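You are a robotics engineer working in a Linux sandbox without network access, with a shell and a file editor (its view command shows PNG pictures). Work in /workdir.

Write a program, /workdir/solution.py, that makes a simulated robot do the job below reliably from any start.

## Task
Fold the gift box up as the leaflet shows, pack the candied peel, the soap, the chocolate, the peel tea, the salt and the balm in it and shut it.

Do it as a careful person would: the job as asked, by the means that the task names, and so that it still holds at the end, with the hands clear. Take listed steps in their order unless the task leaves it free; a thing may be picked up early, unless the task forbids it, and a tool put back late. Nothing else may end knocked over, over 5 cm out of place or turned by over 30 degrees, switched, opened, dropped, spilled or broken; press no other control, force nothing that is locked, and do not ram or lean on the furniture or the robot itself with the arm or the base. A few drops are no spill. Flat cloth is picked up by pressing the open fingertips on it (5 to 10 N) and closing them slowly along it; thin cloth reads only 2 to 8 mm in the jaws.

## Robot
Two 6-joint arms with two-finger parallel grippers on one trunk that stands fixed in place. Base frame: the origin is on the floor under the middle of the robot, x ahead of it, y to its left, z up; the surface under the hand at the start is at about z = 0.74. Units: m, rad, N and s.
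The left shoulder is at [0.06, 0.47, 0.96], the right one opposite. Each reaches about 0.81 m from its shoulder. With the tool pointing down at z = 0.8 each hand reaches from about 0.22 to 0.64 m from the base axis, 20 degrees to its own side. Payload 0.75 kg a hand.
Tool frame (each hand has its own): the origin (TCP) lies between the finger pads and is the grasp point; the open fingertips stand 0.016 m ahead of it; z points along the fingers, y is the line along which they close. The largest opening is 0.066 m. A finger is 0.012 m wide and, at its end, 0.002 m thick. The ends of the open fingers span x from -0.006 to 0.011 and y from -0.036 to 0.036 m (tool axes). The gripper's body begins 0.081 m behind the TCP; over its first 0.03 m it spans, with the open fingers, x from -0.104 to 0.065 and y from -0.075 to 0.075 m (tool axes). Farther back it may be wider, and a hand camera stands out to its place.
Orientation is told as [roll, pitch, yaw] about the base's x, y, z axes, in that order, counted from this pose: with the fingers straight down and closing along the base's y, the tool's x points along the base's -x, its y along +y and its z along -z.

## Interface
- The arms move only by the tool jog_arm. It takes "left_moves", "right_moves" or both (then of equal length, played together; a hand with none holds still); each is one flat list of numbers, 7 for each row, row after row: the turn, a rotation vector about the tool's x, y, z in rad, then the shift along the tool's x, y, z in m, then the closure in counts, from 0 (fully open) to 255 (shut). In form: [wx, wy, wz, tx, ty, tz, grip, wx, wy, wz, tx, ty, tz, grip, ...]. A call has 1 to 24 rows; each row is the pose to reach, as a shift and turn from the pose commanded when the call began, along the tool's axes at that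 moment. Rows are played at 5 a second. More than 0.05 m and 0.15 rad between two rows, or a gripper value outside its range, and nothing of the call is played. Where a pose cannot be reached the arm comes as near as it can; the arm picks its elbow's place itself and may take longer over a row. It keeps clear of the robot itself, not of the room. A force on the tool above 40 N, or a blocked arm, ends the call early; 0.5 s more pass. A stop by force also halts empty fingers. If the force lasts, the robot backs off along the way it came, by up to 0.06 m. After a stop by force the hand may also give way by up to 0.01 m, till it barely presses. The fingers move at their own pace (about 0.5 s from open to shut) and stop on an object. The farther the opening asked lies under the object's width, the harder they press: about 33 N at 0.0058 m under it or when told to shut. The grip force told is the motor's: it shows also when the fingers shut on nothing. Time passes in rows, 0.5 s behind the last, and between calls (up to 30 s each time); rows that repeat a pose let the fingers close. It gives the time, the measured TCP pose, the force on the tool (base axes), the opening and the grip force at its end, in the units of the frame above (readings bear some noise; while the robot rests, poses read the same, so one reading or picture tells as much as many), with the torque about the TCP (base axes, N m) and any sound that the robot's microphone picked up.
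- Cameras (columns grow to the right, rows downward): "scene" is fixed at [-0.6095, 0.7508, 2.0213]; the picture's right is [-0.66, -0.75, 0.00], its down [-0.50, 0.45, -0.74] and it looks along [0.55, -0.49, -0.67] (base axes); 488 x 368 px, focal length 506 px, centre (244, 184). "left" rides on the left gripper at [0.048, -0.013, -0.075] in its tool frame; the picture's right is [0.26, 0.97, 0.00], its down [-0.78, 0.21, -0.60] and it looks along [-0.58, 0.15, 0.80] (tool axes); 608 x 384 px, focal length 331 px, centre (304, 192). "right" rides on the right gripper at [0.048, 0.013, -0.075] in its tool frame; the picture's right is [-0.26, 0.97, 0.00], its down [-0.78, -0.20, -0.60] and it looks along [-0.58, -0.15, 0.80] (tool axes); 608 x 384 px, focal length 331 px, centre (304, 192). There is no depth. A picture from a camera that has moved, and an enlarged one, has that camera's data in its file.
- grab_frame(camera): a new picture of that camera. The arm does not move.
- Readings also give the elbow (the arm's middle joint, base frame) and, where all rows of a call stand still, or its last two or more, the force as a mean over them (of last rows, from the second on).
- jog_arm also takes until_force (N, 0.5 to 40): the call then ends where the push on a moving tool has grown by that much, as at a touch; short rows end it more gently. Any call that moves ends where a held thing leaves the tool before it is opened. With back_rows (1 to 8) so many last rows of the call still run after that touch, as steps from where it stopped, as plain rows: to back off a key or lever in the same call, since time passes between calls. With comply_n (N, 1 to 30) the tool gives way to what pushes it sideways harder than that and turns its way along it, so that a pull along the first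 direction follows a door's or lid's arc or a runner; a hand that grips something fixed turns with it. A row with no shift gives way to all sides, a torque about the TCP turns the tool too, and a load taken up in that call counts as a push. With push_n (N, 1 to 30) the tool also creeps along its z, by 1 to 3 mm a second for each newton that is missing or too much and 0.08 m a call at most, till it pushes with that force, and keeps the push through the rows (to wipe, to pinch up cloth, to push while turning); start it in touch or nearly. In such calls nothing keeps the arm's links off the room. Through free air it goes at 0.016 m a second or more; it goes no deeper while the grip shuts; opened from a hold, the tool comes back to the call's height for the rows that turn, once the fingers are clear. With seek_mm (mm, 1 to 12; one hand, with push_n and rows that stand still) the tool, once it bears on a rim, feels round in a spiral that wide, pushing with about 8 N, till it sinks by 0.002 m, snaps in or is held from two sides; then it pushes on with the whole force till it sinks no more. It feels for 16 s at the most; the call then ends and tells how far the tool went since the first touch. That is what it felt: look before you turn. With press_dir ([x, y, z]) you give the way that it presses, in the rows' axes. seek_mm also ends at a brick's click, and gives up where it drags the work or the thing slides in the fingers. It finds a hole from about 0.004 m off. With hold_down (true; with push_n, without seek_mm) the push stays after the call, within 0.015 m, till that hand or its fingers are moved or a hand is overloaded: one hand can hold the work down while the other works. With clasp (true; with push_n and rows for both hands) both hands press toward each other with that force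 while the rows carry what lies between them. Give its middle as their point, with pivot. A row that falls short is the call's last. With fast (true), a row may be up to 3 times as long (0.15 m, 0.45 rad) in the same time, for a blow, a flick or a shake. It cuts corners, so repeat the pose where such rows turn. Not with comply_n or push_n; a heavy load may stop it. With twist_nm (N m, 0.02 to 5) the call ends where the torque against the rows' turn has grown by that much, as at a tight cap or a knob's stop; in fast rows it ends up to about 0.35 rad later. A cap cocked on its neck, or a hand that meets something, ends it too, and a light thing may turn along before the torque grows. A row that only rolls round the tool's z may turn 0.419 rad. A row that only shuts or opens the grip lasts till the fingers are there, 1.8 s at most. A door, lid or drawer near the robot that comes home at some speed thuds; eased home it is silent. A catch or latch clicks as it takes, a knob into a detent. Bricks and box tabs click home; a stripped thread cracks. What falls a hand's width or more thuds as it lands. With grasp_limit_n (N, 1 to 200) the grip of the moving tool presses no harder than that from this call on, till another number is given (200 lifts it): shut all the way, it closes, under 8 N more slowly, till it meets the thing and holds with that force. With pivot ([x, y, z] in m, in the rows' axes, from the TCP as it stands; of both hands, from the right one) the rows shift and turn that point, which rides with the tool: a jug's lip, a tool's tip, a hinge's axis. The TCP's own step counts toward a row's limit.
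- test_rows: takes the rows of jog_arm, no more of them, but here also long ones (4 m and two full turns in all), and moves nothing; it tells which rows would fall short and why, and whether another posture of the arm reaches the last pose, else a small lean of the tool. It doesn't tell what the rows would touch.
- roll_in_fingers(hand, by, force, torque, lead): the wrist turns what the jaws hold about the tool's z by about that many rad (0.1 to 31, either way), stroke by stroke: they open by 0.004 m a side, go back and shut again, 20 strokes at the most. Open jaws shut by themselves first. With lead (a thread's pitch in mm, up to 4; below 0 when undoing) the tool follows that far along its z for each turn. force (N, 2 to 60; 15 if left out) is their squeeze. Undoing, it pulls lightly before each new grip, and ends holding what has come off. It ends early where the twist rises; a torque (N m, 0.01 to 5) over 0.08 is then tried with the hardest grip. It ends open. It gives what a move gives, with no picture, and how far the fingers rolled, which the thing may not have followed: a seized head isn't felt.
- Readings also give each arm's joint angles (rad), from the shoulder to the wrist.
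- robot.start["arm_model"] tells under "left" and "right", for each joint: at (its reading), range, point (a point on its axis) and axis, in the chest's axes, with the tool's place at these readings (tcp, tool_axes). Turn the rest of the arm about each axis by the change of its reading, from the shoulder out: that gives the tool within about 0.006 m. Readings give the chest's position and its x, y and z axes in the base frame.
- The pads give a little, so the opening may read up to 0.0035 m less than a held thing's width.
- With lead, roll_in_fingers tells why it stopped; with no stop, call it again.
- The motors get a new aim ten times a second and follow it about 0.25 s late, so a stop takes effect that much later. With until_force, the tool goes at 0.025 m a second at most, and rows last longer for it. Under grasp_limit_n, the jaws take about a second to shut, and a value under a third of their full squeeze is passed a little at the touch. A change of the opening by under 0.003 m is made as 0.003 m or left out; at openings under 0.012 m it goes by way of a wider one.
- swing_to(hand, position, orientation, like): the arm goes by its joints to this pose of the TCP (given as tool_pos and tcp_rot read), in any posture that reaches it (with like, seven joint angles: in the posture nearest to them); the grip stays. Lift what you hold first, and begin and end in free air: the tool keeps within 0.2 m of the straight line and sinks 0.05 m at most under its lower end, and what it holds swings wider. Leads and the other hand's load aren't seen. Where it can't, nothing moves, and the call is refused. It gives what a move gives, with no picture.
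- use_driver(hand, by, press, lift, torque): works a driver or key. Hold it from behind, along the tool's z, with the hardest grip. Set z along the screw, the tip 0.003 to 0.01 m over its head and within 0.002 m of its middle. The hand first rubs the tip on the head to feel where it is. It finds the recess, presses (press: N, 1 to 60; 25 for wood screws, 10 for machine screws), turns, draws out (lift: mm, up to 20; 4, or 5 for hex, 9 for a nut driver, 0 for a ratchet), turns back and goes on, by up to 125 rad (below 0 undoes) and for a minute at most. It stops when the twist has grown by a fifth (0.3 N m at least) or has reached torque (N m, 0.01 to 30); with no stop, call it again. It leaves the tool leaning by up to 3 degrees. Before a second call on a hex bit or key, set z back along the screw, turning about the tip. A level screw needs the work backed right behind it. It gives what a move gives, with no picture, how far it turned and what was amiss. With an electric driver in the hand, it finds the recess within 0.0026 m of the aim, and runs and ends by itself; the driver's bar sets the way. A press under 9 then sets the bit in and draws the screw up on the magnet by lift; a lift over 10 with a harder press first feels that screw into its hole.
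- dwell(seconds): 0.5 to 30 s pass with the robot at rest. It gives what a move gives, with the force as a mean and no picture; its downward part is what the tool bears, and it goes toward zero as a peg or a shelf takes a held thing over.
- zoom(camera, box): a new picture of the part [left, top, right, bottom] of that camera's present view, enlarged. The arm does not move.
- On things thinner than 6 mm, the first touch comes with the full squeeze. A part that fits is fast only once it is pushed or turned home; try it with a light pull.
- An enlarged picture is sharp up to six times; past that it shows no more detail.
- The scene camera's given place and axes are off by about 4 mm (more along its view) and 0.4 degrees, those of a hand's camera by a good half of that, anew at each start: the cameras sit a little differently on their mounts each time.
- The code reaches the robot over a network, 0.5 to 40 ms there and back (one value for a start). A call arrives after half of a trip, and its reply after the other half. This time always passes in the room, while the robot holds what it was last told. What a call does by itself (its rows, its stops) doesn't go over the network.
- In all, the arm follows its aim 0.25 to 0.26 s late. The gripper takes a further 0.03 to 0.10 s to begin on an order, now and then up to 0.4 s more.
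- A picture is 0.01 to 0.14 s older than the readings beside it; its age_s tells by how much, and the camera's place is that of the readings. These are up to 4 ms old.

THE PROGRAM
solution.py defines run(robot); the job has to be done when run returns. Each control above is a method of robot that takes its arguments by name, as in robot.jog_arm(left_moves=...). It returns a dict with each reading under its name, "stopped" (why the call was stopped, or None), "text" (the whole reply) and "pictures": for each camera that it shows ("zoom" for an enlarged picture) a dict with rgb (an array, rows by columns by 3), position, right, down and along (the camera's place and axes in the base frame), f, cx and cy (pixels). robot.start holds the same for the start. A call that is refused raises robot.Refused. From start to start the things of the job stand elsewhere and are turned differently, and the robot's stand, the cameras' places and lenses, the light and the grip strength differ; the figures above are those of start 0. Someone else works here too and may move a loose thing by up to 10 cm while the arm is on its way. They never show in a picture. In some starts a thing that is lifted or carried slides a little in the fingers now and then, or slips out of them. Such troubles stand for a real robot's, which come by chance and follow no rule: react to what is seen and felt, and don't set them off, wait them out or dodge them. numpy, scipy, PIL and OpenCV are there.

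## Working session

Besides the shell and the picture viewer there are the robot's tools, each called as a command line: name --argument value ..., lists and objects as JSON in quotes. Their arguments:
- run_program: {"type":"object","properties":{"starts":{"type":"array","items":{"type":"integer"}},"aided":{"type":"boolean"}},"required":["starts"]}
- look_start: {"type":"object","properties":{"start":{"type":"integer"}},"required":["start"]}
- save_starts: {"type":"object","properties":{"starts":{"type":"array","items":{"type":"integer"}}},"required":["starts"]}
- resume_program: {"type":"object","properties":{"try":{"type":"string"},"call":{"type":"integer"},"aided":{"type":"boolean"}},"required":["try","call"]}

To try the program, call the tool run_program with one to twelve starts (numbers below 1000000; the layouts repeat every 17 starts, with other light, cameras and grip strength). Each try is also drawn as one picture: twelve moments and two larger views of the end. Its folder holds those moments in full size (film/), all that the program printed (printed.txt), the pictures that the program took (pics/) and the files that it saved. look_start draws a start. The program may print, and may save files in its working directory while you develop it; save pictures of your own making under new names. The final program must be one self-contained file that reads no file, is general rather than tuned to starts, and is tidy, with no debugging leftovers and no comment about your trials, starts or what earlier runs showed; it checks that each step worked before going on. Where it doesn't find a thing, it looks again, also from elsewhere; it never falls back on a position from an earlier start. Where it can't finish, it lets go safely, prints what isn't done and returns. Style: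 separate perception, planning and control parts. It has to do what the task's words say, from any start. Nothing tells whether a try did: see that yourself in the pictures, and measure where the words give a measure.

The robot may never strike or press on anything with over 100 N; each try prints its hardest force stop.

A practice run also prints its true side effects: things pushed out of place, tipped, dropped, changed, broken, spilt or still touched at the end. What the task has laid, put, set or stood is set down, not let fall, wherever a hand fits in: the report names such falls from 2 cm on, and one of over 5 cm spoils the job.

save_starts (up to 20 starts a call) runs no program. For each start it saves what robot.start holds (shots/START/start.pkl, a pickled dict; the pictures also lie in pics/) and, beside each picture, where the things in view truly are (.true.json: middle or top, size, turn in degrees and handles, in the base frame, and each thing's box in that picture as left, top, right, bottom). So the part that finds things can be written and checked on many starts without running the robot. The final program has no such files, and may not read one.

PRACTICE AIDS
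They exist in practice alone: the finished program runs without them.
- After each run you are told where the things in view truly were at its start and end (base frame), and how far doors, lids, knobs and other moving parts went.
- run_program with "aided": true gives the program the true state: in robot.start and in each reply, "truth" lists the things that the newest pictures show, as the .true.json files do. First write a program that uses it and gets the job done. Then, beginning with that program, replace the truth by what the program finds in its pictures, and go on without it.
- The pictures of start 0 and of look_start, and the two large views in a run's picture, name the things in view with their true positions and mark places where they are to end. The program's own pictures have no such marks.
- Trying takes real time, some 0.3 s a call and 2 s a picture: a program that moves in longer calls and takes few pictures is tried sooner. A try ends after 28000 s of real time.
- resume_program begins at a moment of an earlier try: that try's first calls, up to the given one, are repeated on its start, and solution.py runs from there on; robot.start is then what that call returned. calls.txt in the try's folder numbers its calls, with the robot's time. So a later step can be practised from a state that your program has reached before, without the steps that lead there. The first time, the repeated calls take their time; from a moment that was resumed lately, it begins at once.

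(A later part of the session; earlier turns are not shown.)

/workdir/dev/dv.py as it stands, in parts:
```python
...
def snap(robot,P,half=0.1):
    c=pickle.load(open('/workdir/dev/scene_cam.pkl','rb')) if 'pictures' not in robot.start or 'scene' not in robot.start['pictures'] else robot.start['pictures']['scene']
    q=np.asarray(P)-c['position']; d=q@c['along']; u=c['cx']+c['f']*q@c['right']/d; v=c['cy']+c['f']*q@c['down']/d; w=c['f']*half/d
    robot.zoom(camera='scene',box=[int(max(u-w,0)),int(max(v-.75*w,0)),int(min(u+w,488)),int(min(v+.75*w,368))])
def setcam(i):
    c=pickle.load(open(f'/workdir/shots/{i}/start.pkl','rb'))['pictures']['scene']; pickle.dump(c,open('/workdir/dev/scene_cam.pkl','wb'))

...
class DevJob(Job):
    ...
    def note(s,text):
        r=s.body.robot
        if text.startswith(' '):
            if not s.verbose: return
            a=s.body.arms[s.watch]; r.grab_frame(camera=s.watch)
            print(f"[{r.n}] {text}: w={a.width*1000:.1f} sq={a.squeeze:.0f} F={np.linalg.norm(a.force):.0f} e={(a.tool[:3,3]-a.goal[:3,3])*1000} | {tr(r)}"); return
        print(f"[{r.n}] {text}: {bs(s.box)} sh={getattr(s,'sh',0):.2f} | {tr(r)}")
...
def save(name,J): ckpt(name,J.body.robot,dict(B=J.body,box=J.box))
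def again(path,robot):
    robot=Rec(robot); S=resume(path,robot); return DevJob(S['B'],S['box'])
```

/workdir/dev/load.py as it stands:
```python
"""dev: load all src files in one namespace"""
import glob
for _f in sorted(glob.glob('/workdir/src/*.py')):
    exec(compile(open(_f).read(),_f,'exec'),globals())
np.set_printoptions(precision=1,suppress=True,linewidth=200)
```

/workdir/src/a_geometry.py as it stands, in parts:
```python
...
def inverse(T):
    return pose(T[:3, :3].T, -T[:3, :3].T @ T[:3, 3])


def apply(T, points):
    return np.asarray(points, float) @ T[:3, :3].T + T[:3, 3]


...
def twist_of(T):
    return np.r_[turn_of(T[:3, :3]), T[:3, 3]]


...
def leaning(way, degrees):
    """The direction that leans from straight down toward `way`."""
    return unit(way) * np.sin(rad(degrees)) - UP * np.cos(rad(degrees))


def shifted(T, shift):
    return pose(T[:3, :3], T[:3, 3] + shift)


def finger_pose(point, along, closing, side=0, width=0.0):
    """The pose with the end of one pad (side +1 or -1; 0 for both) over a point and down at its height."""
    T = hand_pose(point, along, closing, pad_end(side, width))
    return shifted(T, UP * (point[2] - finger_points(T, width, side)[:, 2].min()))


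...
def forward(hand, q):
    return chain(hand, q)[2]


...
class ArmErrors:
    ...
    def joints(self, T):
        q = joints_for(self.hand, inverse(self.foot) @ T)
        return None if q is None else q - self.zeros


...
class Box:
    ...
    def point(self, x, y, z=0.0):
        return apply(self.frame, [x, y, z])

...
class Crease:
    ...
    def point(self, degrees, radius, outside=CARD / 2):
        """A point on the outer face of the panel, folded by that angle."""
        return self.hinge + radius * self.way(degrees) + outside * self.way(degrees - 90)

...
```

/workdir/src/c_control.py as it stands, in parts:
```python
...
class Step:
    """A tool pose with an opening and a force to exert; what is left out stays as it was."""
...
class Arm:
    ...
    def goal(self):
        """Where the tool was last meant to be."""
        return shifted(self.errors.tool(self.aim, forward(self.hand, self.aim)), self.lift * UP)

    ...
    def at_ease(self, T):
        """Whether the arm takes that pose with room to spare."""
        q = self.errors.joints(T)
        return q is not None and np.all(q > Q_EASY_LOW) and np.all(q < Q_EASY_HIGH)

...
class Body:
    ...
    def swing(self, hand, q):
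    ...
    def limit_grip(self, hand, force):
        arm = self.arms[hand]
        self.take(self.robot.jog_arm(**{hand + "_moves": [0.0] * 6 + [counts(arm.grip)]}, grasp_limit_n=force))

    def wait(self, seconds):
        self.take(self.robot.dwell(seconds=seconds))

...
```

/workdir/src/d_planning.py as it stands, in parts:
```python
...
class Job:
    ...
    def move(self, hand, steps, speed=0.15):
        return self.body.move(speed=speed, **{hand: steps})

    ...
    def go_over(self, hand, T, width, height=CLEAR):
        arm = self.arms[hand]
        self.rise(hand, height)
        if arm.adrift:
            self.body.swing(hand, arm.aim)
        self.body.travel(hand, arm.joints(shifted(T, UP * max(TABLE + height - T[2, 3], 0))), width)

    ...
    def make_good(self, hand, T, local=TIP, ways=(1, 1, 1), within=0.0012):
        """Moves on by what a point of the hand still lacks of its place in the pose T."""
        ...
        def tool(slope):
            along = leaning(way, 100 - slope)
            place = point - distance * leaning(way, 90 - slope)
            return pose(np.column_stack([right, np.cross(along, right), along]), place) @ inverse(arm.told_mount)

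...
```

```bash
cd /workdir && cat src/c_control.py dev/dv.py
```

```text
# ======================================================================
# Control
# ======================================================================

ROW_SHIFT, ROW_TURN, ROWS_A_CALL = 0.045, 0.14, 24
SAG_RATE = vec(0, 0.0223, 0.028, 0.11, 0.085, 0)
DRAG = vec(0.0038, 0.0133, 0.009, 0.0028, 0.0026, 0.006)
REVERSAL = 0.003
Q_EASY_LOW = vec(-2.5, -1.5, 0.7, -2.0, 0.3, -2.9)
Q_EASY_HIGH = vec(2.5, 1.12, 2.9, 2.0, 2.05, 2.9)
STIFFNESS = vec(85, 240, 215, 52, 80, 10)


def read_pose(reply, hand):
    R = Rotation.from_euler("xyz", reply[hand + "_tcp_rot"]).as_matrix() @ DOWN_POSE
    return pose(R, reply[hand + "_tool_pos"])


def counts(width):
    return float(np.clip(255 * (1 - width / OPEN), 0, 255))


def sag(hand, q):
    """How far the joints give under the arm's weight."""
    elbow, wrist, tool = chain(hand, q)
    load = joint_loads(hand, q, apply(tool, [0, 0, -0.11]), -UP)
    load[:3] += joint_loads(hand, q, (elbow + wrist) / 2, -0.9 * UP)[:3]
    load[:2] += joint_loads(hand, q, (elbow + SHOULDER[hand]) / 2, -0.8 * UP)[:2]
    return SAG_RATE * load


class Step:
    """A tool pose with an opening and a force to exert; what is left out stays as it was."""

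    def __init__(self, tool=None, width=None, push=None):
        self.tool, self.width = tool, width
        self.push = None if push is None else np.zeros(3) + push

    def then(self, step):
        step = step if isinstance(step, Step) else Step(step)
        return Step(*(old if new is None else new for old, new in
                      zip((self.tool, self.width, self.push), (step.tool, step.width, step.push))))

    def toward(self, step, t):
        return Step(blend(self.tool, step.tool, t), (1 - t) * self.width + t * step.width,
                    (1 - t) * self.push + t * step.push)


class Arm:
    """One arm: its readings, its errors and what it was last told."""

    def __init__(self, hand, reply):
        self.hand = hand
        self.errors = ArmErrors(hand)
        self.lift = 0.0
        self.take(reply)
        self.told_mount = inverse(self.read) @ camera_pose(reply["pictures"][hand])
        self.grip = OPEN
        self.halted()
        self.give_up()

    def take(self, reply):
        self.read = read_pose(reply, self.hand)
        self.q = np.delete(reply[self.hand + "_joint angles"], 2)
        self.width = reply[self.hand + "_grip_width"]
        self.force = np.array(reply[self.hand + "_ft_force"])
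        self.squeeze = reply[self.hand + "_gripper_force"]

    def halted(self):
        """At the start and after a stop the robot just holds the arm where it is."""
        self.ordered = forward(self.hand, self.q - sag(self.hand, self.q))
        self.adrift = True

    def give_up(self):
        """Drops what the arm was last meant to do."""
        self.wanted, self.aim = self.ordered, self.q.copy()
        self.heading, self.push = np.zeros(6), np.zeros(3)

    @property
    def tool(self):
        """Where the tool truly is."""
        return shifted(self.errors.tool(self.q, self.read), self.lift * UP)

    @property
    def goal(self):
        """Where the tool was last meant to be."""
        return shifted(self.errors.tool(self.aim, forward(self.hand, self.aim)), self.lift * UP)

    def lowest(self, side=0):
        """The height of the lowest point of one finger (side +1 or -1) or of both."""
        return finger_points(self.tool, self.width, side)[:, 2].min()

    def hulls(self):
        """Convex parts that cover the hand and the forearm, in the room."""
        elbow, wrist, _ = chain(self.hand, self.q)
        joint = block([-0.035] * 3, [0.035] * 3)
        return [apply(self.tool, hull) for hull in hand_hulls(self.width)] + [np.vstack([elbow + joint, wrist + joint])]

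    def joints(self, T):
        q = self.errors.joints(shifted(T, -self.lift * UP))
        if q is None or np.any(q < Q_LOW + 0.03) or np.any(q > Q_HIGH - 0.015):
            raise Failed(f"the {self.hand} hand cannot reach {np.round(T[:3, 3], 3)}")
        return q

    def at_ease(self, T):
        """Whether the arm takes that pose with room to spare."""
        q = self.errors.joints(T)
        return q is not None and np.all(q > Q_EASY_LOW) and np.all(q < Q_EASY_HIGH)

    def easiest(self, poses):
        """The first of the poses that the arm takes with room to spare."""
        for T in poses:
            if self.at_ease(T):
                return T
        raise Failed(f"the {self.hand} hand cannot reach its work")

    def order_for(self, q, push):
        """The pose to order so that, in spite of sag and friction, the joints come to q and exert that push."""
        self.heading = np.clip(self.heading + (q - self.aim) / REVERSAL, -1, 1)
        self.aim, self.push = q, push
        give = joint_loads(self.hand, q, apply(forward(self.hand, q), TIP), push) / STIFFNESS
        self.wanted = forward(self.hand, q - sag(self.hand, q) + DRAG * self.heading + give)
        return self.wanted


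class Body:
    """Moves the two arms along true poses."""

    def __init__(self, robot):
        self.robot = robot
        self.arms = {hand: Arm(hand, robot.start) for hand in HANDS}
        self.reply = robot.start

    def take(self, reply):
        self.reply = reply
        for arm in self.arms.values():
            arm.take(reply)

    def swing(self, hand, q):
        arm = self.arms[hand]
        arm.heading[:] = 0
        order = arm.order_for(q, np.zeros(3))
        angles = Rotation.from_matrix(order[:3, :3] @ DOWN_POSE).as_euler("xyz")
        self.take(self.robot.swing_to(hand=hand, position=order[:3, 3].tolist(), orientation=angles.tolist(),
                                      like=np.insert(q, 2, 0).tolist()))
        arm.ordered, arm.adrift = order, False

    def travel(self, hand, end, width=None):
        """Takes a hand through free air, by a straight way of its joints."""
        arm = self.arms[hand]
        start = arm.aim
        width = arm.grip if width is None else width
        trail = [forward(hand, start + t * (end - start)) for t in np.linspace(0, 1, 9)]
        gaps = np.array([twist_of(inverse(A) @ B) for A, B in zip(trail, trail[1:])])
        n = int(8 * max(np.linalg.norm(gaps[:, :3], axis=1).max() / 0.13,
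                        np.linalg.norm(gaps[:, 3:], axis=1).max() / 0.04)) + 1
        step = Step(None, width, 0)
        return self.play({hand: [(start + (k + 1) / n * (end - start), step) for k in range(n)]})

    def limit_grip(self, hand, force):
        arm = self.arms[hand]
        self.take(self.robot.jog_arm(**{hand + "_moves": [0.0] * 6 + [counts(arm.grip)]}, grasp_limit_n=force))

    def wait(self, seconds):
        self.take(self.robot.dwell(seconds=seconds))

    def move(self, speed=0.15, **paths):
        """Takes each hand through its list of steps; two lists are played together."""
        tracks = {}
        for hand, path in paths.items():
            arm = self.arms[hand]
            tracks[hand] = [Step(arm.goal, arm.grip, arm.push)]
            for step in path:
                tracks[hand].append(tracks[hand][-1].then(step))
        legs = max(map(len, tracks.values()))
        for track in tracks.values():
            track += [track[-1]] * (legs - len(track))
        shift = min(speed / 5, 0.03)
        plan = {hand: [] for hand in tracks}
        for k in range(1, legs):
            gaps = [twist_of(inverse(track[k - 1].tool) @ track[k].tool) for track in tracks.values()]
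            n = int(max(max(np.linalg.norm(gap[3:]) / shift, np.linalg.norm(gap[:3]) / min(0.11, shift * 12))
                        for gap in gaps)) + 1
            for hand, track in tracks.items():
                steps = [track[k - 1].toward(track[k], (i + 1) / n) for i in range(n)]
                plan[hand] += [(self.arms[hand].joints(step.tool), step) for step in steps]
        return self.play(plan)

    def play(self, plan):
        """Plays the rows, and goes on where a held thing only left the fingers; tells whether all were played."""
        orders = {hand: [(self.arms[hand].order_for(q, step.push), step.width) for q, step in rows]
                  for hand, rows in plan.items()}
        played = True
        while any(orders.values()):
            orders, call, done = self._within_limits(orders), {}, ROWS_A_CALL
            for hand, rows in orders.items():
                arm, rows = self.arms[hand], rows[:ROWS_A_CALL]
                back = inverse(arm.ordered)
                call[hand + "_moves"] = [float(v) for T, width in rows for v in (*twist_of(back @ T), counts(width))]
                arm.ordered, arm.grip = rows[-1]
            self.take(self.robot.jog_arm(**call))
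            if not self.reply["stopped"]:
                orders = {hand: rows[done:] for hand, rows in orders.items()}
                continue
            for arm in self.arms.values():
                arm.halted()
            slip = re.search(r"row (\d+).*left the tool", self.reply["stopped"])
            if slip:
                orders = {hand: rows[max(int(slip[1]) - 1, 1):] or rows[-1:] for hand, rows in orders.items()}
            else:
                for hand in orders:
                    self.arms[hand].give_up()
                orders, played = {}, False
            count = max([1, *map(len, orders.values())])
            orders = {hand: orders.get(hand, [(arm.wanted, arm.grip)] * count) for hand, arm in self.arms.items()}
        return played

    def _within_limits(self, orders):
        """Adds rows where the step between two is longer than the robot takes."""
        last = {hand: self.arms[hand].ordered for hand in orders}
        out = {hand: [] for hand in orders}
        for row in zip(*orders.values()):
            steps = [twist_of(inverse(last[hand]) @ T) for hand, (T, _) in zip(orders, row)]
            n = int(max(max(np.linalg.norm(s[:3]) / ROW_TURN, np.linalg.norm(s[3:]) / ROW_SHIFT) for s in steps)) + 1
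            for hand, (T, width) in zip(orders, row):
                out[hand] += [(blend(last[hand], T, (k + 1) / n), width) for k in range(n)]
                last[hand] = T
        return out

    def look(self, hand):
        """A picture from that hand's camera, once the arm has come to rest."""
        arm = self.arms[hand]
        self.take(self.robot.dwell(seconds=0.5))
        picture = self.robot.grab_frame(camera=hand)["pictures"][hand]
        view = View(picture, hand, arm.told_mount, arm.width, arm.errors)
        for hull in self.arms[OTHER[hand]].hulls():
            view.hide(apply(inverse(view.camera), hull), 6)
        return view
from load import *
import pickle,os,json
from PIL import Image
class Rec:
    """counts calls, keeps last truth"""
    def __init__(s,robot): s._r=robot; s.n=0; s.start=robot.start; s.Refused=robot.Refused; s.truth=robot.start.get('truth'); s.log=[]
    def __getattr__(s,k):
        f=getattr(s._r,k)
        def g(**kw):
            s.n+=1; r=f(**kw)
            if r.get('truth'): s.truth=r['truth']
            if r.get('stopped'): print('  STOP',s.n,r['stopped'])
            for line in r.get('text','').split('\n'):
                if re.search('click|thud|sound|heard|crack|microph',line): print('  SOUND',s.n,line[:200],[k for k in r if not k.startswith(('left','right'))])
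            return r
        return g
SHORT={'right side':'RS','left side':'LS','right back ear':'RBE','left back ear':'LBE','right front ear':'RFE','left front ear':'LFE','front wall':'FW','wall top':'WT','inner wall':'IW','back wall':'BW','lid':'LID','right lid wing':'RW','left lid wing':'LW','lid flap':'FLAP'}
LONG={v:k for k,v in SHORT.items()}
def tr(robot,allp=False):
    if not robot.truth: return ''
    d={t['name']:t for t in robot.truth}; b=d.get('gift box')
    o=f"box {b['centre']} y{b['yaw']:.0f} t{b['tilt']} " if b else ''
    return o+' '.join(f"{SHORT[n]}={d['gift box '+n]['now']:g}" for n in SHORT if 'gift box '+n in d and (allp or abs(d['gift box '+n]['now'])>0.6))
def ckpt(name,robot,state):
    import copy
    B=state['B']; r=B.robot; B.robot=None; rep=B.reply; B.reply={k:v for k,v in rep.items() if k!='pictures'}
    pickle.dump((robot.n,state),open(name+'.pkl','wb')); B.robot=r; print('CKPT',name,robot.n)
def resume(path,robot):
    n,state=pickle.load(open('/workdir/runs/'+path+'.pkl','rb')); robot.n=n; state['B'].robot=robot
    for a in state['B'].arms.values(): a.__dict__.setdefault('adrift',False); a.__dict__.setdefault('wanted',a.ordered)
    return state
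def snap(robot,P,half=0.1):
    c=pickle.load(open('/workdir/dev/scene_cam.pkl','rb')) if 'pictures' not in robot.start or 'scene' not in robot.start['pictures'] else robot.start['pictures']['scene']
    q=np.asarray(P)-c['position']; d=q@c['along']; u=c['cx']+c['f']*q@c['right']/d; v=c['cy']+c['f']*q@c['down']/d; w=c['f']*half/d
    robot.zoom(camera='scene',box=[int(max(u-w,0)),int(max(v-.75*w,0)),int(min(u+w,488)),int(min(v+.75*w,368))])
def setcam(i):
    c=pickle.load(open(f'/workdir/shots/{i}/start.pkl','rb'))['pictures']['scene']; pickle.dump(c,open('/workdir/dev/scene_cam.pkl','wb'))

def overlay(view,box,name=None):
    im=view.rgb.copy(); im[view.hidden>0]=im[view.hidden>0]//2+np.uint8([0,0,60])
    for n,F in box.frames().items():
        Q=in_front(apply(inverse(view.camera)@F,OUTLINES[n]))
        if len(Q)>2: cv2.polylines(im,[np.round(np.clip(view.pixels(Q),-3e4,3e4)*16).astype(np.int32)],True,(0,255,0),1,cv2.LINE_AA,4)
    if name: Image.fromarray(im).save(name+'.png')
    return im
def bs(box): return f"({box.place[0]*1000:.1f},{box.place[1]*1000:.1f},{np.degrees(box.place[2]):.1f}) "+' '.join(f"{SHORT[n]}={np.degrees(a):.0f}" for n,a in box.angles.items() if abs(a)>0.02)
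class DevJob(Job):
    verbose=True; watch='left'; cheat=False
    def __init__(s,body,box=None):
        super().__init__(body)
        if box is not None: s.box=box
    def note(s,text):
        r=s.body.robot
        if text.startswith(' '):
            if not s.verbose: return
            a=s.body.arms[s.watch]; r.grab_frame(camera=s.watch)
            print(f"[{r.n}] {text}: w={a.width*1000:.1f} sq={a.squeeze:.0f} F={np.linalg.norm(a.force):.0f} e={(a.tool[:3,3]-a.goal[:3,3])*1000} | {tr(r)}"); return
        print(f"[{r.n}] {text}: {bs(s.box)} sh={getattr(s,'sh',0):.2f} | {tr(r)}")
    def view_of(s,*a,**k):
        s.view=super().view_of(*a,**k); r=s.body.robot
        v=s.view; pickle.dump(dict(rgb=v.rgb,f=v.f,centre=v.centre,camera=v.camera,hidden=v.hidden>0,truth=r.truth,box=s.box,hand=v.hand),open(f'view{r.n:03d}.pkl','wb'))
        return s.view
    def survey(s,*a,**k):
        ag=super().survey(*a,**k); s.sh=ag.share(); overlay(s.view,s.box,f'ov{s.body.robot.n:03d}')
        if s.cheat:
            for t in s.body.robot.truth:
                n=t['name'][9:]
                if n in s.box.angles and abs(np.degrees(s.box.angles[n])-t['now'])>3: print('   cheat',n,round(np.degrees(s.box.angles[n])),t['now']); s.box=s.box.folded({n:rad(t['now'])})
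        return ag
def save(name,J): ckpt(name,J.body.robot,dict(B=J.body,box=J.box))
def again(path,robot):
    robot=Rec(robot); S=resume(path,robot); return DevJob(S['B'],S['box'])
```

```bash
cd /workdir && cat src/d_planning.py
```

```text
# ======================================================================
# Planning: the moves of the job
# ======================================================================

CLEAR = 0.12
LOOKOUTS = {
    "left": [(-0.15, 0.3, 2.1, 0.85, 1.5, -0.1), (0.35, 0.2, 2.0, 0.15, 0.35, -1.65), (0.2, -0.1, 2.6, 1.3, 0.5, -2.1),
             (0.45, 0.65, 1.3, 0.0, 1.35, -2.15), (1.4, 0.55, 1.5, -1.25, 1.0, -2.35),
             (1.55, 0.1, 2.3, -1.65, 1.05, -1.85), (1.2, 0.6, 1.15, -0.1, 1.7, 0.65)],
    "right": [(0.6, 0.2, 2.1, -0.25, 0.4, -0.5), (1.4, 0.45, 1.6, -1.1, 0.75, -2.6), (0.6, 0.9, 0.85, 0.4, 1.6, -1.05),
              (0.1, 0.45, 2.0, 0.95, 1.3, -1.3), (1.4, 0.5, 1.4, -0.55, 1.6, 0.8), (0.3, 0.75, 1.4, 1.1, 1.15, 2.55),
              (0.15, -0.3, 2.6, 1.6, 0.8, 1.5)]}
PARKED = {hand: hand_pose(vec(0.33, -0.36 * MIRROR[hand], 0.95), -UP, vec(0, 1, 0)) for hand in HANDS}


def outward(hand, point):
    """The level direction from that hand's shoulder to a point."""
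    return unit((point - SHOULDER[hand]) * [1, 1, 0])


class Job:
    def __init__(self, body):
        self.body, self.arms = body, body.arms
        self.box = Box(FOLDING_PLACE)

    def note(self, text):
        pass

    # ---- getting about ----

    def move(self, hand, steps, speed=0.15):
        return self.body.move(speed=speed, **{hand: steps})

    def rise(self, hand, height=CLEAR):
        """Lets go of any push and takes the hand straight up."""
        arm = self.arms[hand]
        here = arm.tool if arm.push.any() else arm.goal
        if here[2, 3] < TABLE + height - 0.005:
            self.move(hand, [Step(here, push=0), shifted(here, UP * (TABLE + height - here[2, 3]))])

    def go_over(self, hand, T, width, height=CLEAR):
        arm = self.arms[hand]
        self.rise(hand, height)
        if arm.adrift:
            self.body.swing(hand, arm.aim)
        self.body.travel(hand, arm.joints(shifted(T, UP * max(TABLE + height - T[2, 3], 0))), width)

    def park(self, hand):
        self.go_over(hand, PARKED[hand], None)

    def make_good(self, hand, T, local=TIP, ways=(1, 1, 1), within=0.0012):
        """Moves on by what a point of the hand still lacks of its place in the pose T."""
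        arm = self.arms[hand]
        for _ in range(4):
            lack = (apply(T, local) - apply(arm.tool, local)) * ways
            if np.linalg.norm(lack) < within:
                break
            self.move(hand, [shifted(arm.goal, 0.8 * lack * min(1, 0.01 / np.linalg.norm(lack)))], 0.03)

    # ---- looking ----

    def get_bearings(self):
        """Finds the flat blank, and by it how both arms truly stand."""
        for hand in HANDS:
            self.body.swing(hand, self.arms[hand].joints(PARKED[hand]))
        for _ in range(4):
            views = []
            for hand in HANDS:
                for joints in LOOKOUTS[hand]:
                    self.body.travel(hand, vec(*joints), OPEN)
                    views.append(self.body.look(hand))
                self.park(hand)
            found = calibrate_on_blank(views)
            if found:
                errors, self.box = found
                for hand in HANDS:
                    self.arms[hand].errors = errors[hand]
                return
        raise Failed("the flat box was not found")

    def view_of(self, hand, point, distance=0.28, way=None, slope=66):
        """Looks at a point along the level direction `way`, from as nearly that slope as the arm allows."""
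        arm = self.arms[hand]
        way = outward(hand, point) if way is None else unit(way)
        right = np.cross(UP, way)

        def tool(slope):
            along = leaning(way, 100 - slope)
            place = point - distance * leaning(way, 90 - slope)
            return pose(np.column_stack([right, np.cross(along, right), along]), place) @ inverse(arm.told_mount)

        self.go_over(hand, arm.easiest(tool(s) for s in range(slope, 20, -4)), OPEN)
        return self.body.look(hand)

    def survey(self, hand, x, y, name=None, **how):
        """Looks at that part of the box and brings what is known of it up to date."""
        view = self.view_of(hand, self.box.point(x, y), **how)
        self.box, agreement = follow_box(view, self.box, name)
        return agreement

    # ---- holding and sliding the box ----

    def press(self, hand, x, y, force, lean):
        """Presses the shut fingers on a panel that lies flat, and learns by the touch how high they truly are."""
        arm = self.arms[hand]
        T = finger_pose(self.box.point(x, y, CARD / 2), leaning(vec(0, MIRROR[hand], 0), lean), vec(0, 1, 0))
        self.go_over(hand, T, 0)
        self.move(hand, [shifted(T, 0.012 * UP)])
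        self.move(hand, [T, Step(push=-force / 2 * UP), Step(push=-force * UP)], 0.03)
        arm.lift = np.clip(arm.lift + TABLE + CARD - arm.lowest(), -0.005, 0.005)

    def drag_to(self, place, hands):
        """Slides the box with the hands that press on it."""
        spots = {hand: apply(inverse(self.box.frame), apply(self.arms[hand].tool, TIP)) for hand in hands}
        way = [Box(self.box.place + t * (place - self.box.place), self.box.angles) for t in (1 / 3, 2 / 3, 1)]
        self.body.move(speed=0.06, **{
            hand: [shifted(self.arms[hand].goal, box.point(*spot) - self.box.point(*spot)) for box in way]
            for hand, spot in spots.items()})
        self.box = way[-1]
        for _ in range(5):
            lacks = {hand: (self.box.point(*spot) - apply(self.arms[hand].tool, TIP)) * [1, 1, 0]
                     for hand, spot in spots.items()}
            if max(map(np.linalg.norm, lacks.values())) < 0.002:
                break
            self.body.move(speed=0.04, **{hand: [shifted(self.arms[hand].goal, lack)] for hand, lack in lacks.items()})
        self.body.move(speed=0.04, **{hand: [self.arms[hand].tool] for hand in hands})

    def take(self, hand, name, point, along, states, force=15, depth=0.035, width=0.03):
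        """Grips a standing panel so that the hand can follow it through those states of the box."""
        arm = self.arms[hand]
        grips = [Grip(name, point, along, side) for side in (1, -1)]
        grips = [grip for grip in grips if all(arm.at_ease(grip.on(box)) for box in states)]
        if not grips:
            raise Failed(f"the {hand} hand cannot reach the {name}")
        grip = min(grips, key=lambda grip: max(abs(arm.joints(grip.on(box))[5]) for box in states))
        T = pose(grip.on(states[0])[:3, :3], grip.on(self.box)[:3, 3])
        above = shifted(T, -depth * T[:3, 2])
        self.go_over(hand, above, width)
        self.move(hand, [above])
        self.make_good(hand, above, within=0.002)
        self.body.limit_grip(hand, force)
        self.move(hand, [shifted(arm.goal, depth * T[:3, 2])], 0.06)
        self.make_good(hand, T)
        self.move(hand, [Step(width=0)] * 6)
        self.note("  gripped")
        return grip

    def let_go(self, hand, width=0.026, depth=0.04):
        arm = self.arms[hand]
        self.move(hand, [arm.tool] + [Step(width=width)] * 2, 0.05)
        self.move(hand, [shifted(arm.goal, -depth * arm.goal[:3, 2])], 0.08)

    def carry(self, hand, name, point, along, place):
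        """Takes the box to that place by a standing wall."""
        arm, start = self.arms[hand], self.box.place
        way = [Box(start + t * (place - start), self.box.angles) for t in np.linspace(0, 1, 5)]
        self.take(hand, name, point, along, way)
        held = inverse(self.box.frame) @ arm.tool
        self.move(hand, [shifted(box.frame @ held, 0.004 * UP) for box in way] + [way[-1].frame @ held], 0.07)
        self.box = way[-1]
        self.make_good(hand, self.box.frame @ held, within=0.002)
        self.let_go(hand)

    def fold_ear(self, hand, name, end=136):
        """Grips an ear, turns it well past square, holds it there and brings it back to where it rests."""
        wall, (x, y), _, _ = PANELS[name]
        across, along = np.sign(x), np.sign(y)

        def states(*degrees):
            return [self.box.folded({wall: rad(87), name: rad(a)}) for a in np.linspace(*degrees, 8)]

        there, back = states(np.degrees(self.box.angles[name]), end), states(end, rest_after(end) - 4)
        grip = self.take(hand, name, (across * 0.129, along * 0.110, 0), (-across, 0), there, 20)
        self.move(hand, [grip.on(box) for box in there], 0.05)
        self.make_good(hand, grip.on(there[-1]))
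        self.body.wait(6.0)
        self.note("  turned")
        self.box = self.box.folded({name: back[-1].angles[name]})
        self.move(hand, [grip.on(box) for box in back], 0.05)
        self.let_go(hand)

    # ---- folding a panel that lies flat, with one hand ----

    def stroke(self, hand, crease, depth, sway):
        """One finger pins the card behind a crease; the other takes the panel's edge up, and over where it can."""
        arm = self.arms[hand]
        side = 1 if np.cross(crease.up, crease.out) @ outward(hand, crease.hinge) < 0 else -1
        reach, height = depth * np.cos(rad(crease.fold)), depth * np.sin(rad(max(crease.fold, 0)))
        flat = height < 0.004

        def rolled(point, finger, degrees, gap):
            return finger_pose(point, unit(sway - crease.way(degrees + 90)), side * crease.way(degrees), finger, gap)

        self.body.limit_grip(hand, 8)
        if flat:
            width = min(depth + 0.014, OPEN)
            foot = crease.hinge + (depth + 0.006) * crease.out - CARD / 2 * UP
            self.land(hand, rolled(foot, side, -6, width), width, 3)
            foot = foot - 0.007 * crease.out
            self.move(hand, [shifted(arm.goal, -0.007 * crease.out)], 0.02)
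            self.make_good(hand, rolled(foot, side, -6, width), pad_end(side, width), (1, 1, 0), 0.0015)
            foot = apply(arm.tool, pad_end(side, width)) * [1, 1, 0] + TABLE * UP
            self.move(hand, [Step(rolled(foot, side, -5, width), push=-15 * UP)], 0.02)
            level = arm.lowest(side)
            for degrees in np.arange(-3.0, 1.5, 0.35):
                self.move(hand, [rolled(foot, side, degrees, width)], 0.02)
                if arm.lowest(side) > max(level + 0.0003, arm.lowest(-side) - 0.0033):
                    break
            self.note(f"  level {degrees:.1f} rise {(arm.lowest(side) - level) * 1000:.2f}")
            start, back, height = degrees, arm.width - depth, 0.0
        else:
            start, back = -1.0, min(OPEN - 0.005 - reach + FLARE * height, 0.032)
            self.land(hand, rolled(crease.hinge - back * crease.out + CARD / 2 * UP, -side, start, OPEN), OPEN, 15)
        pin = apply(arm.tool, pad_end(-side, arm.width)) * [1, 1, 0] + (TABLE + CARD) * UP
        back = back if flat else (crease.hinge - pin) @ crease.out

        def lead(degrees):
            """By how much the panel is ahead of the hand's roll while its edge sticks to the finger."""
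            return np.arcsin(min((height + back * np.sin(rad(degrees))) / depth, 0.93))

        def carried(degrees):
            gap = depth * np.cos(lead(degrees)) + back * np.cos(rad(degrees)) - FLARE * height
            return Step(rolled(pin, -side, degrees, gap), gap - (0.010 if flat else 0.007))

        roll = 42
        self.move(hand, [carried(start)] * 5, 0.02)
        self.note("  touch")
        rolls = np.r_[np.arange(start, 4, 0.5 if flat else 1), np.linspace(4, roll, 26 if flat else 17)]
        self.move(hand, [carried(a) for a in rolls], 0.035)
        fold = roll + np.degrees(lead(roll))
        if lead(roll) > rad(58):
            self.note("  rolled")
            lean = rad(roll) + FLARE
            fold = min(np.degrees(lean + np.arccos(-np.cos(lean) * back / depth)), 139 if depth > 0.05 else 170)
            gap = (back * np.sin(rad(fold)) + CARD) / np.sin(rad(fold - roll))
            self.body.limit_grip(hand, 16)
            self.move(hand, [Step(rolled(pin, -side, roll, gap), max(gap - 0.006, 0), -17 * UP)], 0.008)
        self.body.wait(6.0)
        self.note(f"  held {fold:.0f} back {back * 1000:.1f} grip {arm.grip * 1000:.1f}")
        self.move(hand, [Step(rolled(pin, -side, roll, OPEN), OPEN, -10 * UP)], 0.02)
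        self.move(hand, [Step(arm.tool, push=0), shifted(rolled(pin, -side, roll, OPEN), 0.005 * UP),
                         shifted(rolled(pin + 0.004 * crease.out, -side, 15, OPEN), 0.012 * UP)], 0.06)
        return rest_after(fold)

    def land(self, hand, T, width, force):
        """Comes down on the pose T from above and presses there."""
        hover = shifted(T, 0.008 * UP)
        self.go_over(hand, T, width)
        self.move(hand, [shifted(T, 0.06 * UP)])
        self.make_good(hand, shifted(T, 0.06 * UP), within=0.002)
        self.move(hand, [hover], 0.08)
        self.make_good(hand, hover)
        self.move(hand, [shifted(self.arms[hand].goal, -0.008 * UP), Step(push=-force / 2 * UP),
                         Step(push=-force * UP)], 0.03)

    def fold_flat_panel(self, hand, name, at, depth, sway, goal):
        for _ in range(8):
            crease = Crease(self.box, name, at)
            if crease.fold > goal:
                return
            rest = self.stroke(hand, crease, depth, sway)
            self.box = self.box.folded({name: rad(rest)})
            x, y, _ = apply(inverse(self.box.frame), crease.hinge)
            self.survey(hand, 0.5 * x, y - 0.03, name)
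            self.note(f"{name} {rest:.0f}")
        raise Failed(f"the {name} would not fold")

    # ---- the front wall ----

    def front(self, wall, roll):
        """The box with its front wall at one angle and the two creases of the wall's top at another, together."""
        return self.box.folded({"front wall": rad(wall), "wall top": rad(roll / 2), "inner wall": rad(roll / 2)})

    def raise_front_wall(self):
        """Grips the inner wall and stands the front wall up by it, long enough for its crease to set."""
        roll = np.degrees(self.box.angles["wall top"] + self.box.angles["inner wall"])
        self.box = self.front(0, roll)
        there = [self.front(*state) for state in np.linspace((0, max(roll, 42)), (92, 12), 9)]
        back = [self.front(*state) for state in np.linspace((92, 12), (50, 25), 4)]
        grip = self.take("right", "inner wall", (-0.025, -0.183, 0), (0, 1), there, 20)
        self.move("right", [grip.on(box) for box in there], 0.05)
        self.make_good("right", grip.on(there[-1]))
        self.body.wait(6.0)
        self.note("  raised")
        self.move("right", [grip.on(box) for box in back], 0.05)
        self.box = back[-1]
        self.let_go("right")

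    def fold_wall_top(self, low=36, end=112):
        """Grips the narrow wall top itself, so that only its outer crease bends, and turns it past square."""
        wall, top, inner = (np.degrees(self.box.angles[name]) for name in ("front wall", "wall top", "inner wall"))

        def states(first, last, count):
            return [self.box.folded({"front wall": rad(a), "wall top": rad(b), "inner wall": 0.0})
                    for a, b in np.linspace(first, last, count)]

        there, back = states((wall, top + inner), (low, end), 9), states((low, end), (wall - 3, rest_after(end)), 4)
        grip = self.take("left", "wall top", (-0.02, -0.139, 0), (0, 1), there, 30, 0.07, 0.04)
        for k, box in enumerate(there):
            self.move("left", [Step(grip.on(box), push=-min(k, 4) * UP)], 0.04)
            if k % 2 == 0:
                self.note(f"  turning {k}")
        self.make_good("left", grip.on(there[-1]))
        self.note("  turned")
        self.body.wait(6.0)
        self.note("  turned")
        self.move("left", [Step(grip.on(box), push=0) for box in back], 0.05)
        self.box = back[-1]
        self.let_go("left", 0.03, 0.07)

    def former(self, wall, top, inner, radius, clear, off=0.0):
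        """One fingertip on the inner wall and the other just clear of the front wall, with the creases so folded."""
        inward = self.box.way(0, 1)
        box = self.box.folded({"front wall": rad(wall), "wall top": rad(top), "inner wall": rad(inner)})
        tip = Crease(box, "inner wall").point(inner, radius, CARD / 2 + off)
        span = tip - Crease(box, "front wall").point(wall, 0.026, CARD / 2 + clear)
        lean = np.clip(np.degrees(np.arctan2(span @ UP, span @ inward)), -5, 52)
        gap = min(np.linalg.norm(span), OPEN)
        return Step(hand_pose(tip, leaning(inward, lean), inward, pad_end(1, gap)), gap,
                    np.interp(wall, (50, 90), (0, 2)) * inward)

    def roll_front_wall(self, stages):
        """One finger draws the inner wall over and down while the other comes to bear on the front wall."""
        start = self.former(*stages[0])
        self.body.limit_grip("right", 30)
        self.go_over("right", start.tool, OPEN)
        self.move("right", [start])
        self.make_good("right", start.tool, within=0.002)
        self.note("  ready")
        for first, last in zip(stages, stages[1:]):
            self.move("right", [self.former(*state) for state in np.linspace(first, last, 8)], 0.04)
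            self.note(f"  formed {last[:3]}")
        self.move("right", [Step(width=0, push=-5 * UP)] * 8)
        self.body.wait(3.0)
        self.note("  squeezed")
        self.box = self.front(90, 180).folded({name: rad(90) for name in ("left side", "right side", "left front ear", "right front ear")})
```

```bash
cd /workdir && cat > solution.py <<'EOF'
import sys; sys.path.insert(0,'/workdir/dev')
from dv import *
def run(robot):
    J=again('032_start11/sq',robot); J.watch='left'; J.cheat=True
    L,R=J.arms['left'],J.arms['right']; B=J.body
    J.move('left',[Step(L.tool,push=0),shifted(L.tool,vec(0,0.02,0.08))]); B.swing('left',L.aim)
    J.note('  lifted')
    print('R', apply(inverse(J.box.frame),apply(R.tool,TIP))*1000, R.width, R.tool[:3,2])
    B.limit_grip('right',4)
    J.move('right',[Step(R.tool,push=0)]+[Step(width=0.016)]*3)
    J.watch='right'; J.note('  opened')
    J.move('right',[shifted(R.goal,J.box.way(0.05,0))],0.03)
    J.move('right',[Step(width=0)]*6)
    J.note('  shifted')
    print('R', apply(inverse(J.box.frame),apply(R.tool,TIP))*1000, R.width, R.tool[:3,2])
    save('shifted',J)
    J.watch='left'
    pt=J.box.point(-0.07,-0.076,0.06)
    T=finger_pose(pt,leaning(vec(1,0,0),17),vec(1,0,0))
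    if not L.at_ease(T): T=finger_pose(pt,leaning(vec(1,0,0),17),vec(-1,0,0))
    J.go_over('left',shifted(T,0.03*UP),0,0.16)
    J.move('left',[shifted(T,0.012*UP)]); J.make_good('left',shifted(T,0.012*UP))
    J.note('  hover'); snap(B.robot,pt,0.1)
    for f in (0,6,12,18,24):
        J.move('left',[Step(shifted(L.goal,UP*(T[2,3]-L.goal[2,3])),push=-f*UP)]*3,0.02)
        B.wait(2)
        J.note(f'  push {f}'); print('L', apply(inverse(J.box.frame),apply(L.tool,TIP))*1000)
    B.wait(8); J.note('  waited'); snap(B.robot,pt,0.1)
    save('pressed',J)
EOF
python3 -c "
import pickle
import sys; sys.path.insert(0,'dev')
from dv import *
setcam(11)"; ls runs | tail -3; ls start0/pics
```

```text
039_start11
040_start11
041_start11
000_left.json
000_left.png
000_right.json
000_right.png
000_scene.json
000_scene.png
```

resume_program --try "032_start11" --call 653 --aided true

```text
start 11: the program ran to its end; ended at 1020 s after 36 calls; force stops 0; side effects: gift box front is still touched; gift box inner is still touched; picture: runs/042_start11/film.png
truly, at the start (base frame, m): gift box middle [0.399, 0.06, 0.741], turned 14.0 degrees; candied peel middle [0.353, -0.23, 0.749], turned -71.0 degrees; gift box inside top [0.398, 0.061, 0.743], turned 14.0 degrees; soap middle [0.479, -0.242, 0.749], turned -123.0 degrees; chocolate middle [0.572, -0.156, 0.748], turned -77.0 degrees; peel tea middle [0.299, -0.372, 0.749], turned -97.0 degrees; salt middle [0.419, -0.365, 0.749], turned -114.0 degrees; balm middle [0.607, -0.331, 0.748], turned -76.0 degrees; gift box left side middle [0.278, 0.029, 0.741], turned to 0.0 degrees (shut 90.0, open 0.0); gift box left front ear middle [0.305, -0.075, 0.741], turned to -0.0 degrees (shut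 90.0, open 0.0); gift box left back ear middle [0.252, 0.133, 0.741], turned to 0.0 degrees (shut 90.0, open 0.0); gift box front wall middle [0.426, -0.046, 0.741], turned to -0.0 degrees (shut 90.0, open 0.0); gift box wall top middle [0.433, -0.076, 0.741], turned to -0.0 degrees (shut 90.0, open 0.0); gift box back wall middle [0.372, 0.166, 0.741], turned to -0.0 degrees (shut 90.0, open 0.0); gift box inner wall middle [0.441, -0.106, 0.741], turned to -0.0 degrees (shut 90.0, open 0.0); gift box left lid wing middle [0.236, 0.242, 0.741], turned to 0.0 degrees (shut 90.0, open 0.0)
truly, at the end (base frame, m): gift box middle [0.414, 0.04, 0.742], turned 4.0 degrees; candied peel middle [0.353, -0.23, 0.749], turned -71.0 degrees; gift box inside top [0.414, 0.042, 0.743], turned 4.0 degrees; soap middle [0.479, -0.242, 0.749], turned -123.0 degrees; chocolate middle [0.572, -0.156, 0.748], turned -77.0 degrees; peel tea middle [0.299, -0.372, 0.749], turned -97.0 degrees; salt middle [0.419, -0.365, 0.749], turned -114.0 degrees; balm middle [0.607, -0.331, 0.748], turned -76.0 degrees; gift box inner wall middle [0.419, -0.032, 0.774], turned to 120.7 degrees (shut 90.0, open 0.0); gift box front wall middle [0.42, -0.041, 0.769], turned to 90.4 degrees (shut 90.0, open 0.0); gift box wall top middle [0.419, -0.038, 0.799], turned to 52.1 degrees (shut 90.0, open 0.0); gift box left front ear middle [0.351, -0.043, 0.77], turned to 89.9 degrees (shut 90.0, open 0.0); gift box right side middle [0.511, 0.047, 0.769], turned to 87.7 degrees (shut 90.0, open 0.0); gift box left side middle [0.316, 0.033, 0.769], turned to 87.7 degrees (shut 90.0, open 0.0); gift box left back ear middle [0.339, 0.12, 0.77], turned to 75.6 degrees (shut 90.0, open 0.0); gift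 box right back ear middle [0.477, 0.131, 0.77], turned to 75.1 degrees (shut 90.0, open 0.0)
truly, parts that move: gift box left side turns from 90 (shut) to 0 (open) degrees: 0 at the start, 0 to 87.7 on the way, 87.7 at the end; gift box left front ear turns from 90 (shut) to 0 (open) degrees: -0 at the start, -0 to 89.9 on the way, 89.9 at the end; gift box left back ear turns from 90 (shut) to 0 (open) degrees: 0 at the start, 0 to 75.6 on the way, 75.6 at the end; gift box front wall turns from 90 (shut) to 0 (open) degrees: -0 at the start, -0 to 90.5 on the way, 90.4 at the end; gift box wall top turns from 90 (shut) to 0 (open) degrees: -0 at the start, -0 to 60 on the way, 52.1 at the end; gift box back wall turns from 90 (shut) to 0 (open) degrees: -0 at the start, -0 to -0 on the way, 0 at the end; gift box inner wall turns from 90 (shut) to 0 (open) degrees: -0 at the start, -0 to 120.8 on the way, 120.7 at the end; gift box left lid wing turns from 90 (shut) to 0 (open) degrees: 0 at the start, 0 to 0 on the way, 0 at the end
[656]   lifted: w=0.0 sq=19 F=3 e=[ 0.6  1.4 -2.7] | box [0.371, 0.046, 0.741] y2 t0 RS=87.8 RBE=75.1 LBE=75.6 RFE=90 FW=90.5 WT=59.6 IW=119.9
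R [  6.2 -73.2  33.6] 0.0084 [ 0.  -0.1 -1. ]
[659]   opened: w=16.2 sq=2 F=9 e=[-1.4 -1.6 -1.9] | box [0.37, 0.038, 0.742] y0 t0 RS=87.6 RBE=75.1 LBE=75.6 RFE=89.6 FW=89.9 WT=51.1 IW=117.8
[662]   shifted: w=14.1 sq=4 F=9 e=[-1.1  0.1 -2. ] | box [0.413, 0.04, 0.742] y4 t0 RS=87.6 RBE=75.1 LBE=75.6 RFE=89.9 FW=90.4 WT=51.5 IW=120.8
R [ 50.9 -77.6  24.4] 0.0141 [ 0.  -0.1 -1. ]
CKPT shifted 662
[670]   hover: w=0.0 sq=19 F=10 e=[55.7 99.7 82.4] | box [0.414, 0.04, 0.742] y4 t0 RS=87.7 LS=87.7 RBE=75.1 LBE=75.6 LFE=89.9 FW=90.4 WT=51.7 IW=120.8
[674]   push 0: w=0.0 sq=19 F=6 e=[ 63.3 107.1  83.9] | box [0.414, 0.04, 0.742] y4 t0 RS=87.7 LS=87.7 RBE=75.1 LBE=75.6 LFE=89.9 FW=90.4 WT=51.8 IW=120.8
L [-25.2   1.4 143.9]
[677]   push 6: w=0.0 sq=19 F=1 e=[ 61.5 105.1  84.8] | box [0.414, 0.04, 0.742] y4 t0 RS=87.7 LS=87.7 RBE=75.1 LBE=75.6 LFE=89.9 FW=90.4 WT=51.9 IW=120.7
L [-27.3  -0.7 144.9]
[680]   push 12: w=0.0 sq=19 F=4 e=[51.7 99.5 80.1] | box [0.414, 0.04, 0.742] y4 t0 RS=87.7 LS=87.7 RBE=75.1 LBE=75.6 LFE=89.9 FW=90.4 WT=52 IW=120.7
L [-37.4  -6.1 140.2]
[683]   push 18: w=0.0 sq=19 F=4 e=[51.9 99.3 80.1] | box [0.414, 0.04, 0.742] y4 t0 RS=87.7 LS=87.7 RBE=75.1 LBE=75.6 LFE=89.9 FW=90.4 WT=52 IW=120.7
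L [-37.2  -6.3 140.2]
[686]   push 24: w=0.0 sq=19 F=3 e=[51.9 99.3 80.1] | box [0.414, 0.04, 0.742] y4 t0 RS=87.7 LS=87.7 RBE=75.1 LBE=75.6 LFE=89.9 FW=90.4 WT=52.1 IW=120.7
L [-37.2  -6.3 140.2]
[688]   waited: w=0.0 sq=19 F=4 e=[51.9 99.3 80.1] | box [0.414, 0.04, 0.742] y4 t0 RS=87.7 LS=87.7 RBE=75.1 LBE=75.6 LFE=89.9 FW=90.4 WT=52.1 IW=120.7
CKPT pressed 689
```

```bash
cd /workdir && ls runs/042_start11 runs/042_start11/pics | head -50; tail -15 runs/042_start11/calls.txt | cut -c1-300
```

```text
runs/042_start11:
calls.txt
film
film.png
pics
pressed.pkl
printed.txt
shifted.pkl
solution.py

runs/042_start11/pics:
709_right.json
709_right.png
712_left.json
712_left.png
715_right.json
715_right.png
718_right.json
718_right.png
726_left.json
726_left.png
727_zoom.json
727_zoom.png
730_left.json
730_left.png
733_left.json
733_left.png
736_left.json
736_left.png
739_left.json
739_left.png
742_left.json
742_left.png
744_left.json
744_left.png
745_zoom.json
745_zoom.png
675 998.3 s jog_arm
676 1000.8 s dwell
677 1000.8 s grab_frame
678 1002.0 s jog_arm
679 1004.5 s dwell
680 1004.5 s grab_frame
681 1005.2 s jog_arm
682 1007.7 s dwell
683 1007.8 s grab_frame
684 1008.5 s jog_arm
685 1011.0 s dwell
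686 1011.0 s grab_frame
687 1019.5 s dwell
688 1019.5 s grab_frame
689 1019.6 s zoom
```

View /workdir/runs/042_start11/film.png

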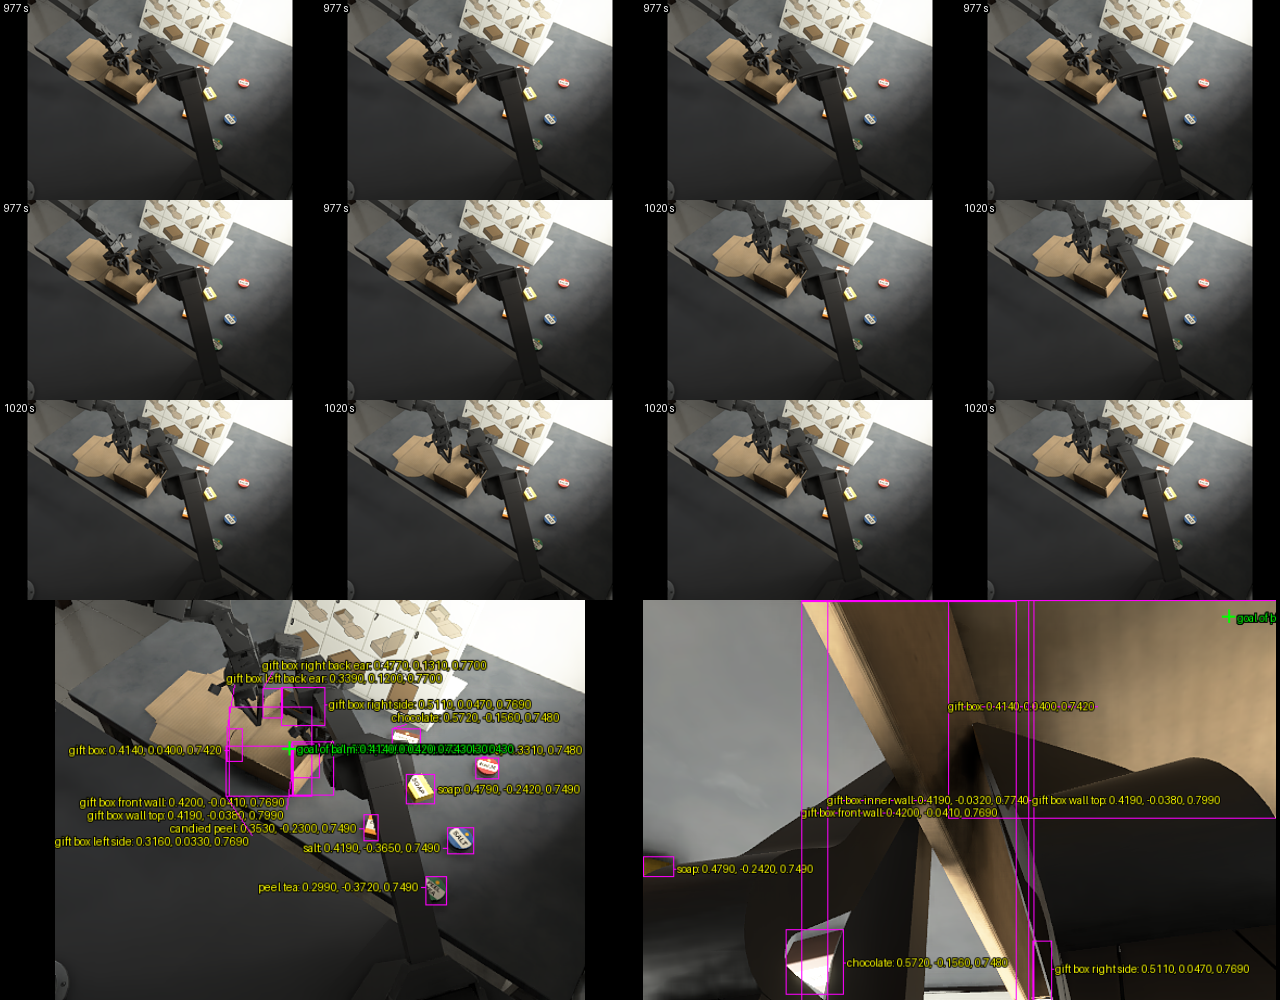

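```bash
cd /workdir && cat > solution.py <<'EOF'
import sys; sys.path.insert(0,'/workdir/dev')
from dv import *
def probe(J,hand,T,label):
    a=J.arms[hand]
    try: q=a.joints(T)
    except Failed: print(label,'unreachable'); return
    order=forward(hand,q)
    r=J.body.robot.test_rows(**{hand+'_moves':[float(v) for v in (*twist_of(inverse(a.ordered)@order),255)]})
    print(label,np.round(q,2),r['text'][:330].replace('\n',' | '))
def run(robot):
    J=again('042_start11/shifted',robot); J.watch='left'; J.cheat=True
    L,R=J.arms['left'],J.arms['right']; B=J.body
    J.box=Box((0.414,0.038,rad(4)),J.box.angles)
    print('R', apply(inverse(J.box.frame),apply(R.tool,TIP))*1000, R.width, R.tool[:3,0])
    for X in (-0.06,-0.085):
      pt=J.box.point(X,-0.076,0.06)
      for way,lean,cl in (((1,0,0),17,(1,0,0)),((1,-1,0),35,(1,1,0)),((1,-1,0),35,(-1,1,0)),((0,-1,0),35,(0,1,0)),((0,-1,0),35,(0,-1,0)),((0,-1,0),45,(1,0,0))):
        T=finger_pose(pt,leaning(vec(*way),lean),vec(*cl))
        probe(J,'left',T,f'{X} {way} {lean} {cl} x={np.round(T[:3,0],1)}')
EOF
```

```text
(no output)
```

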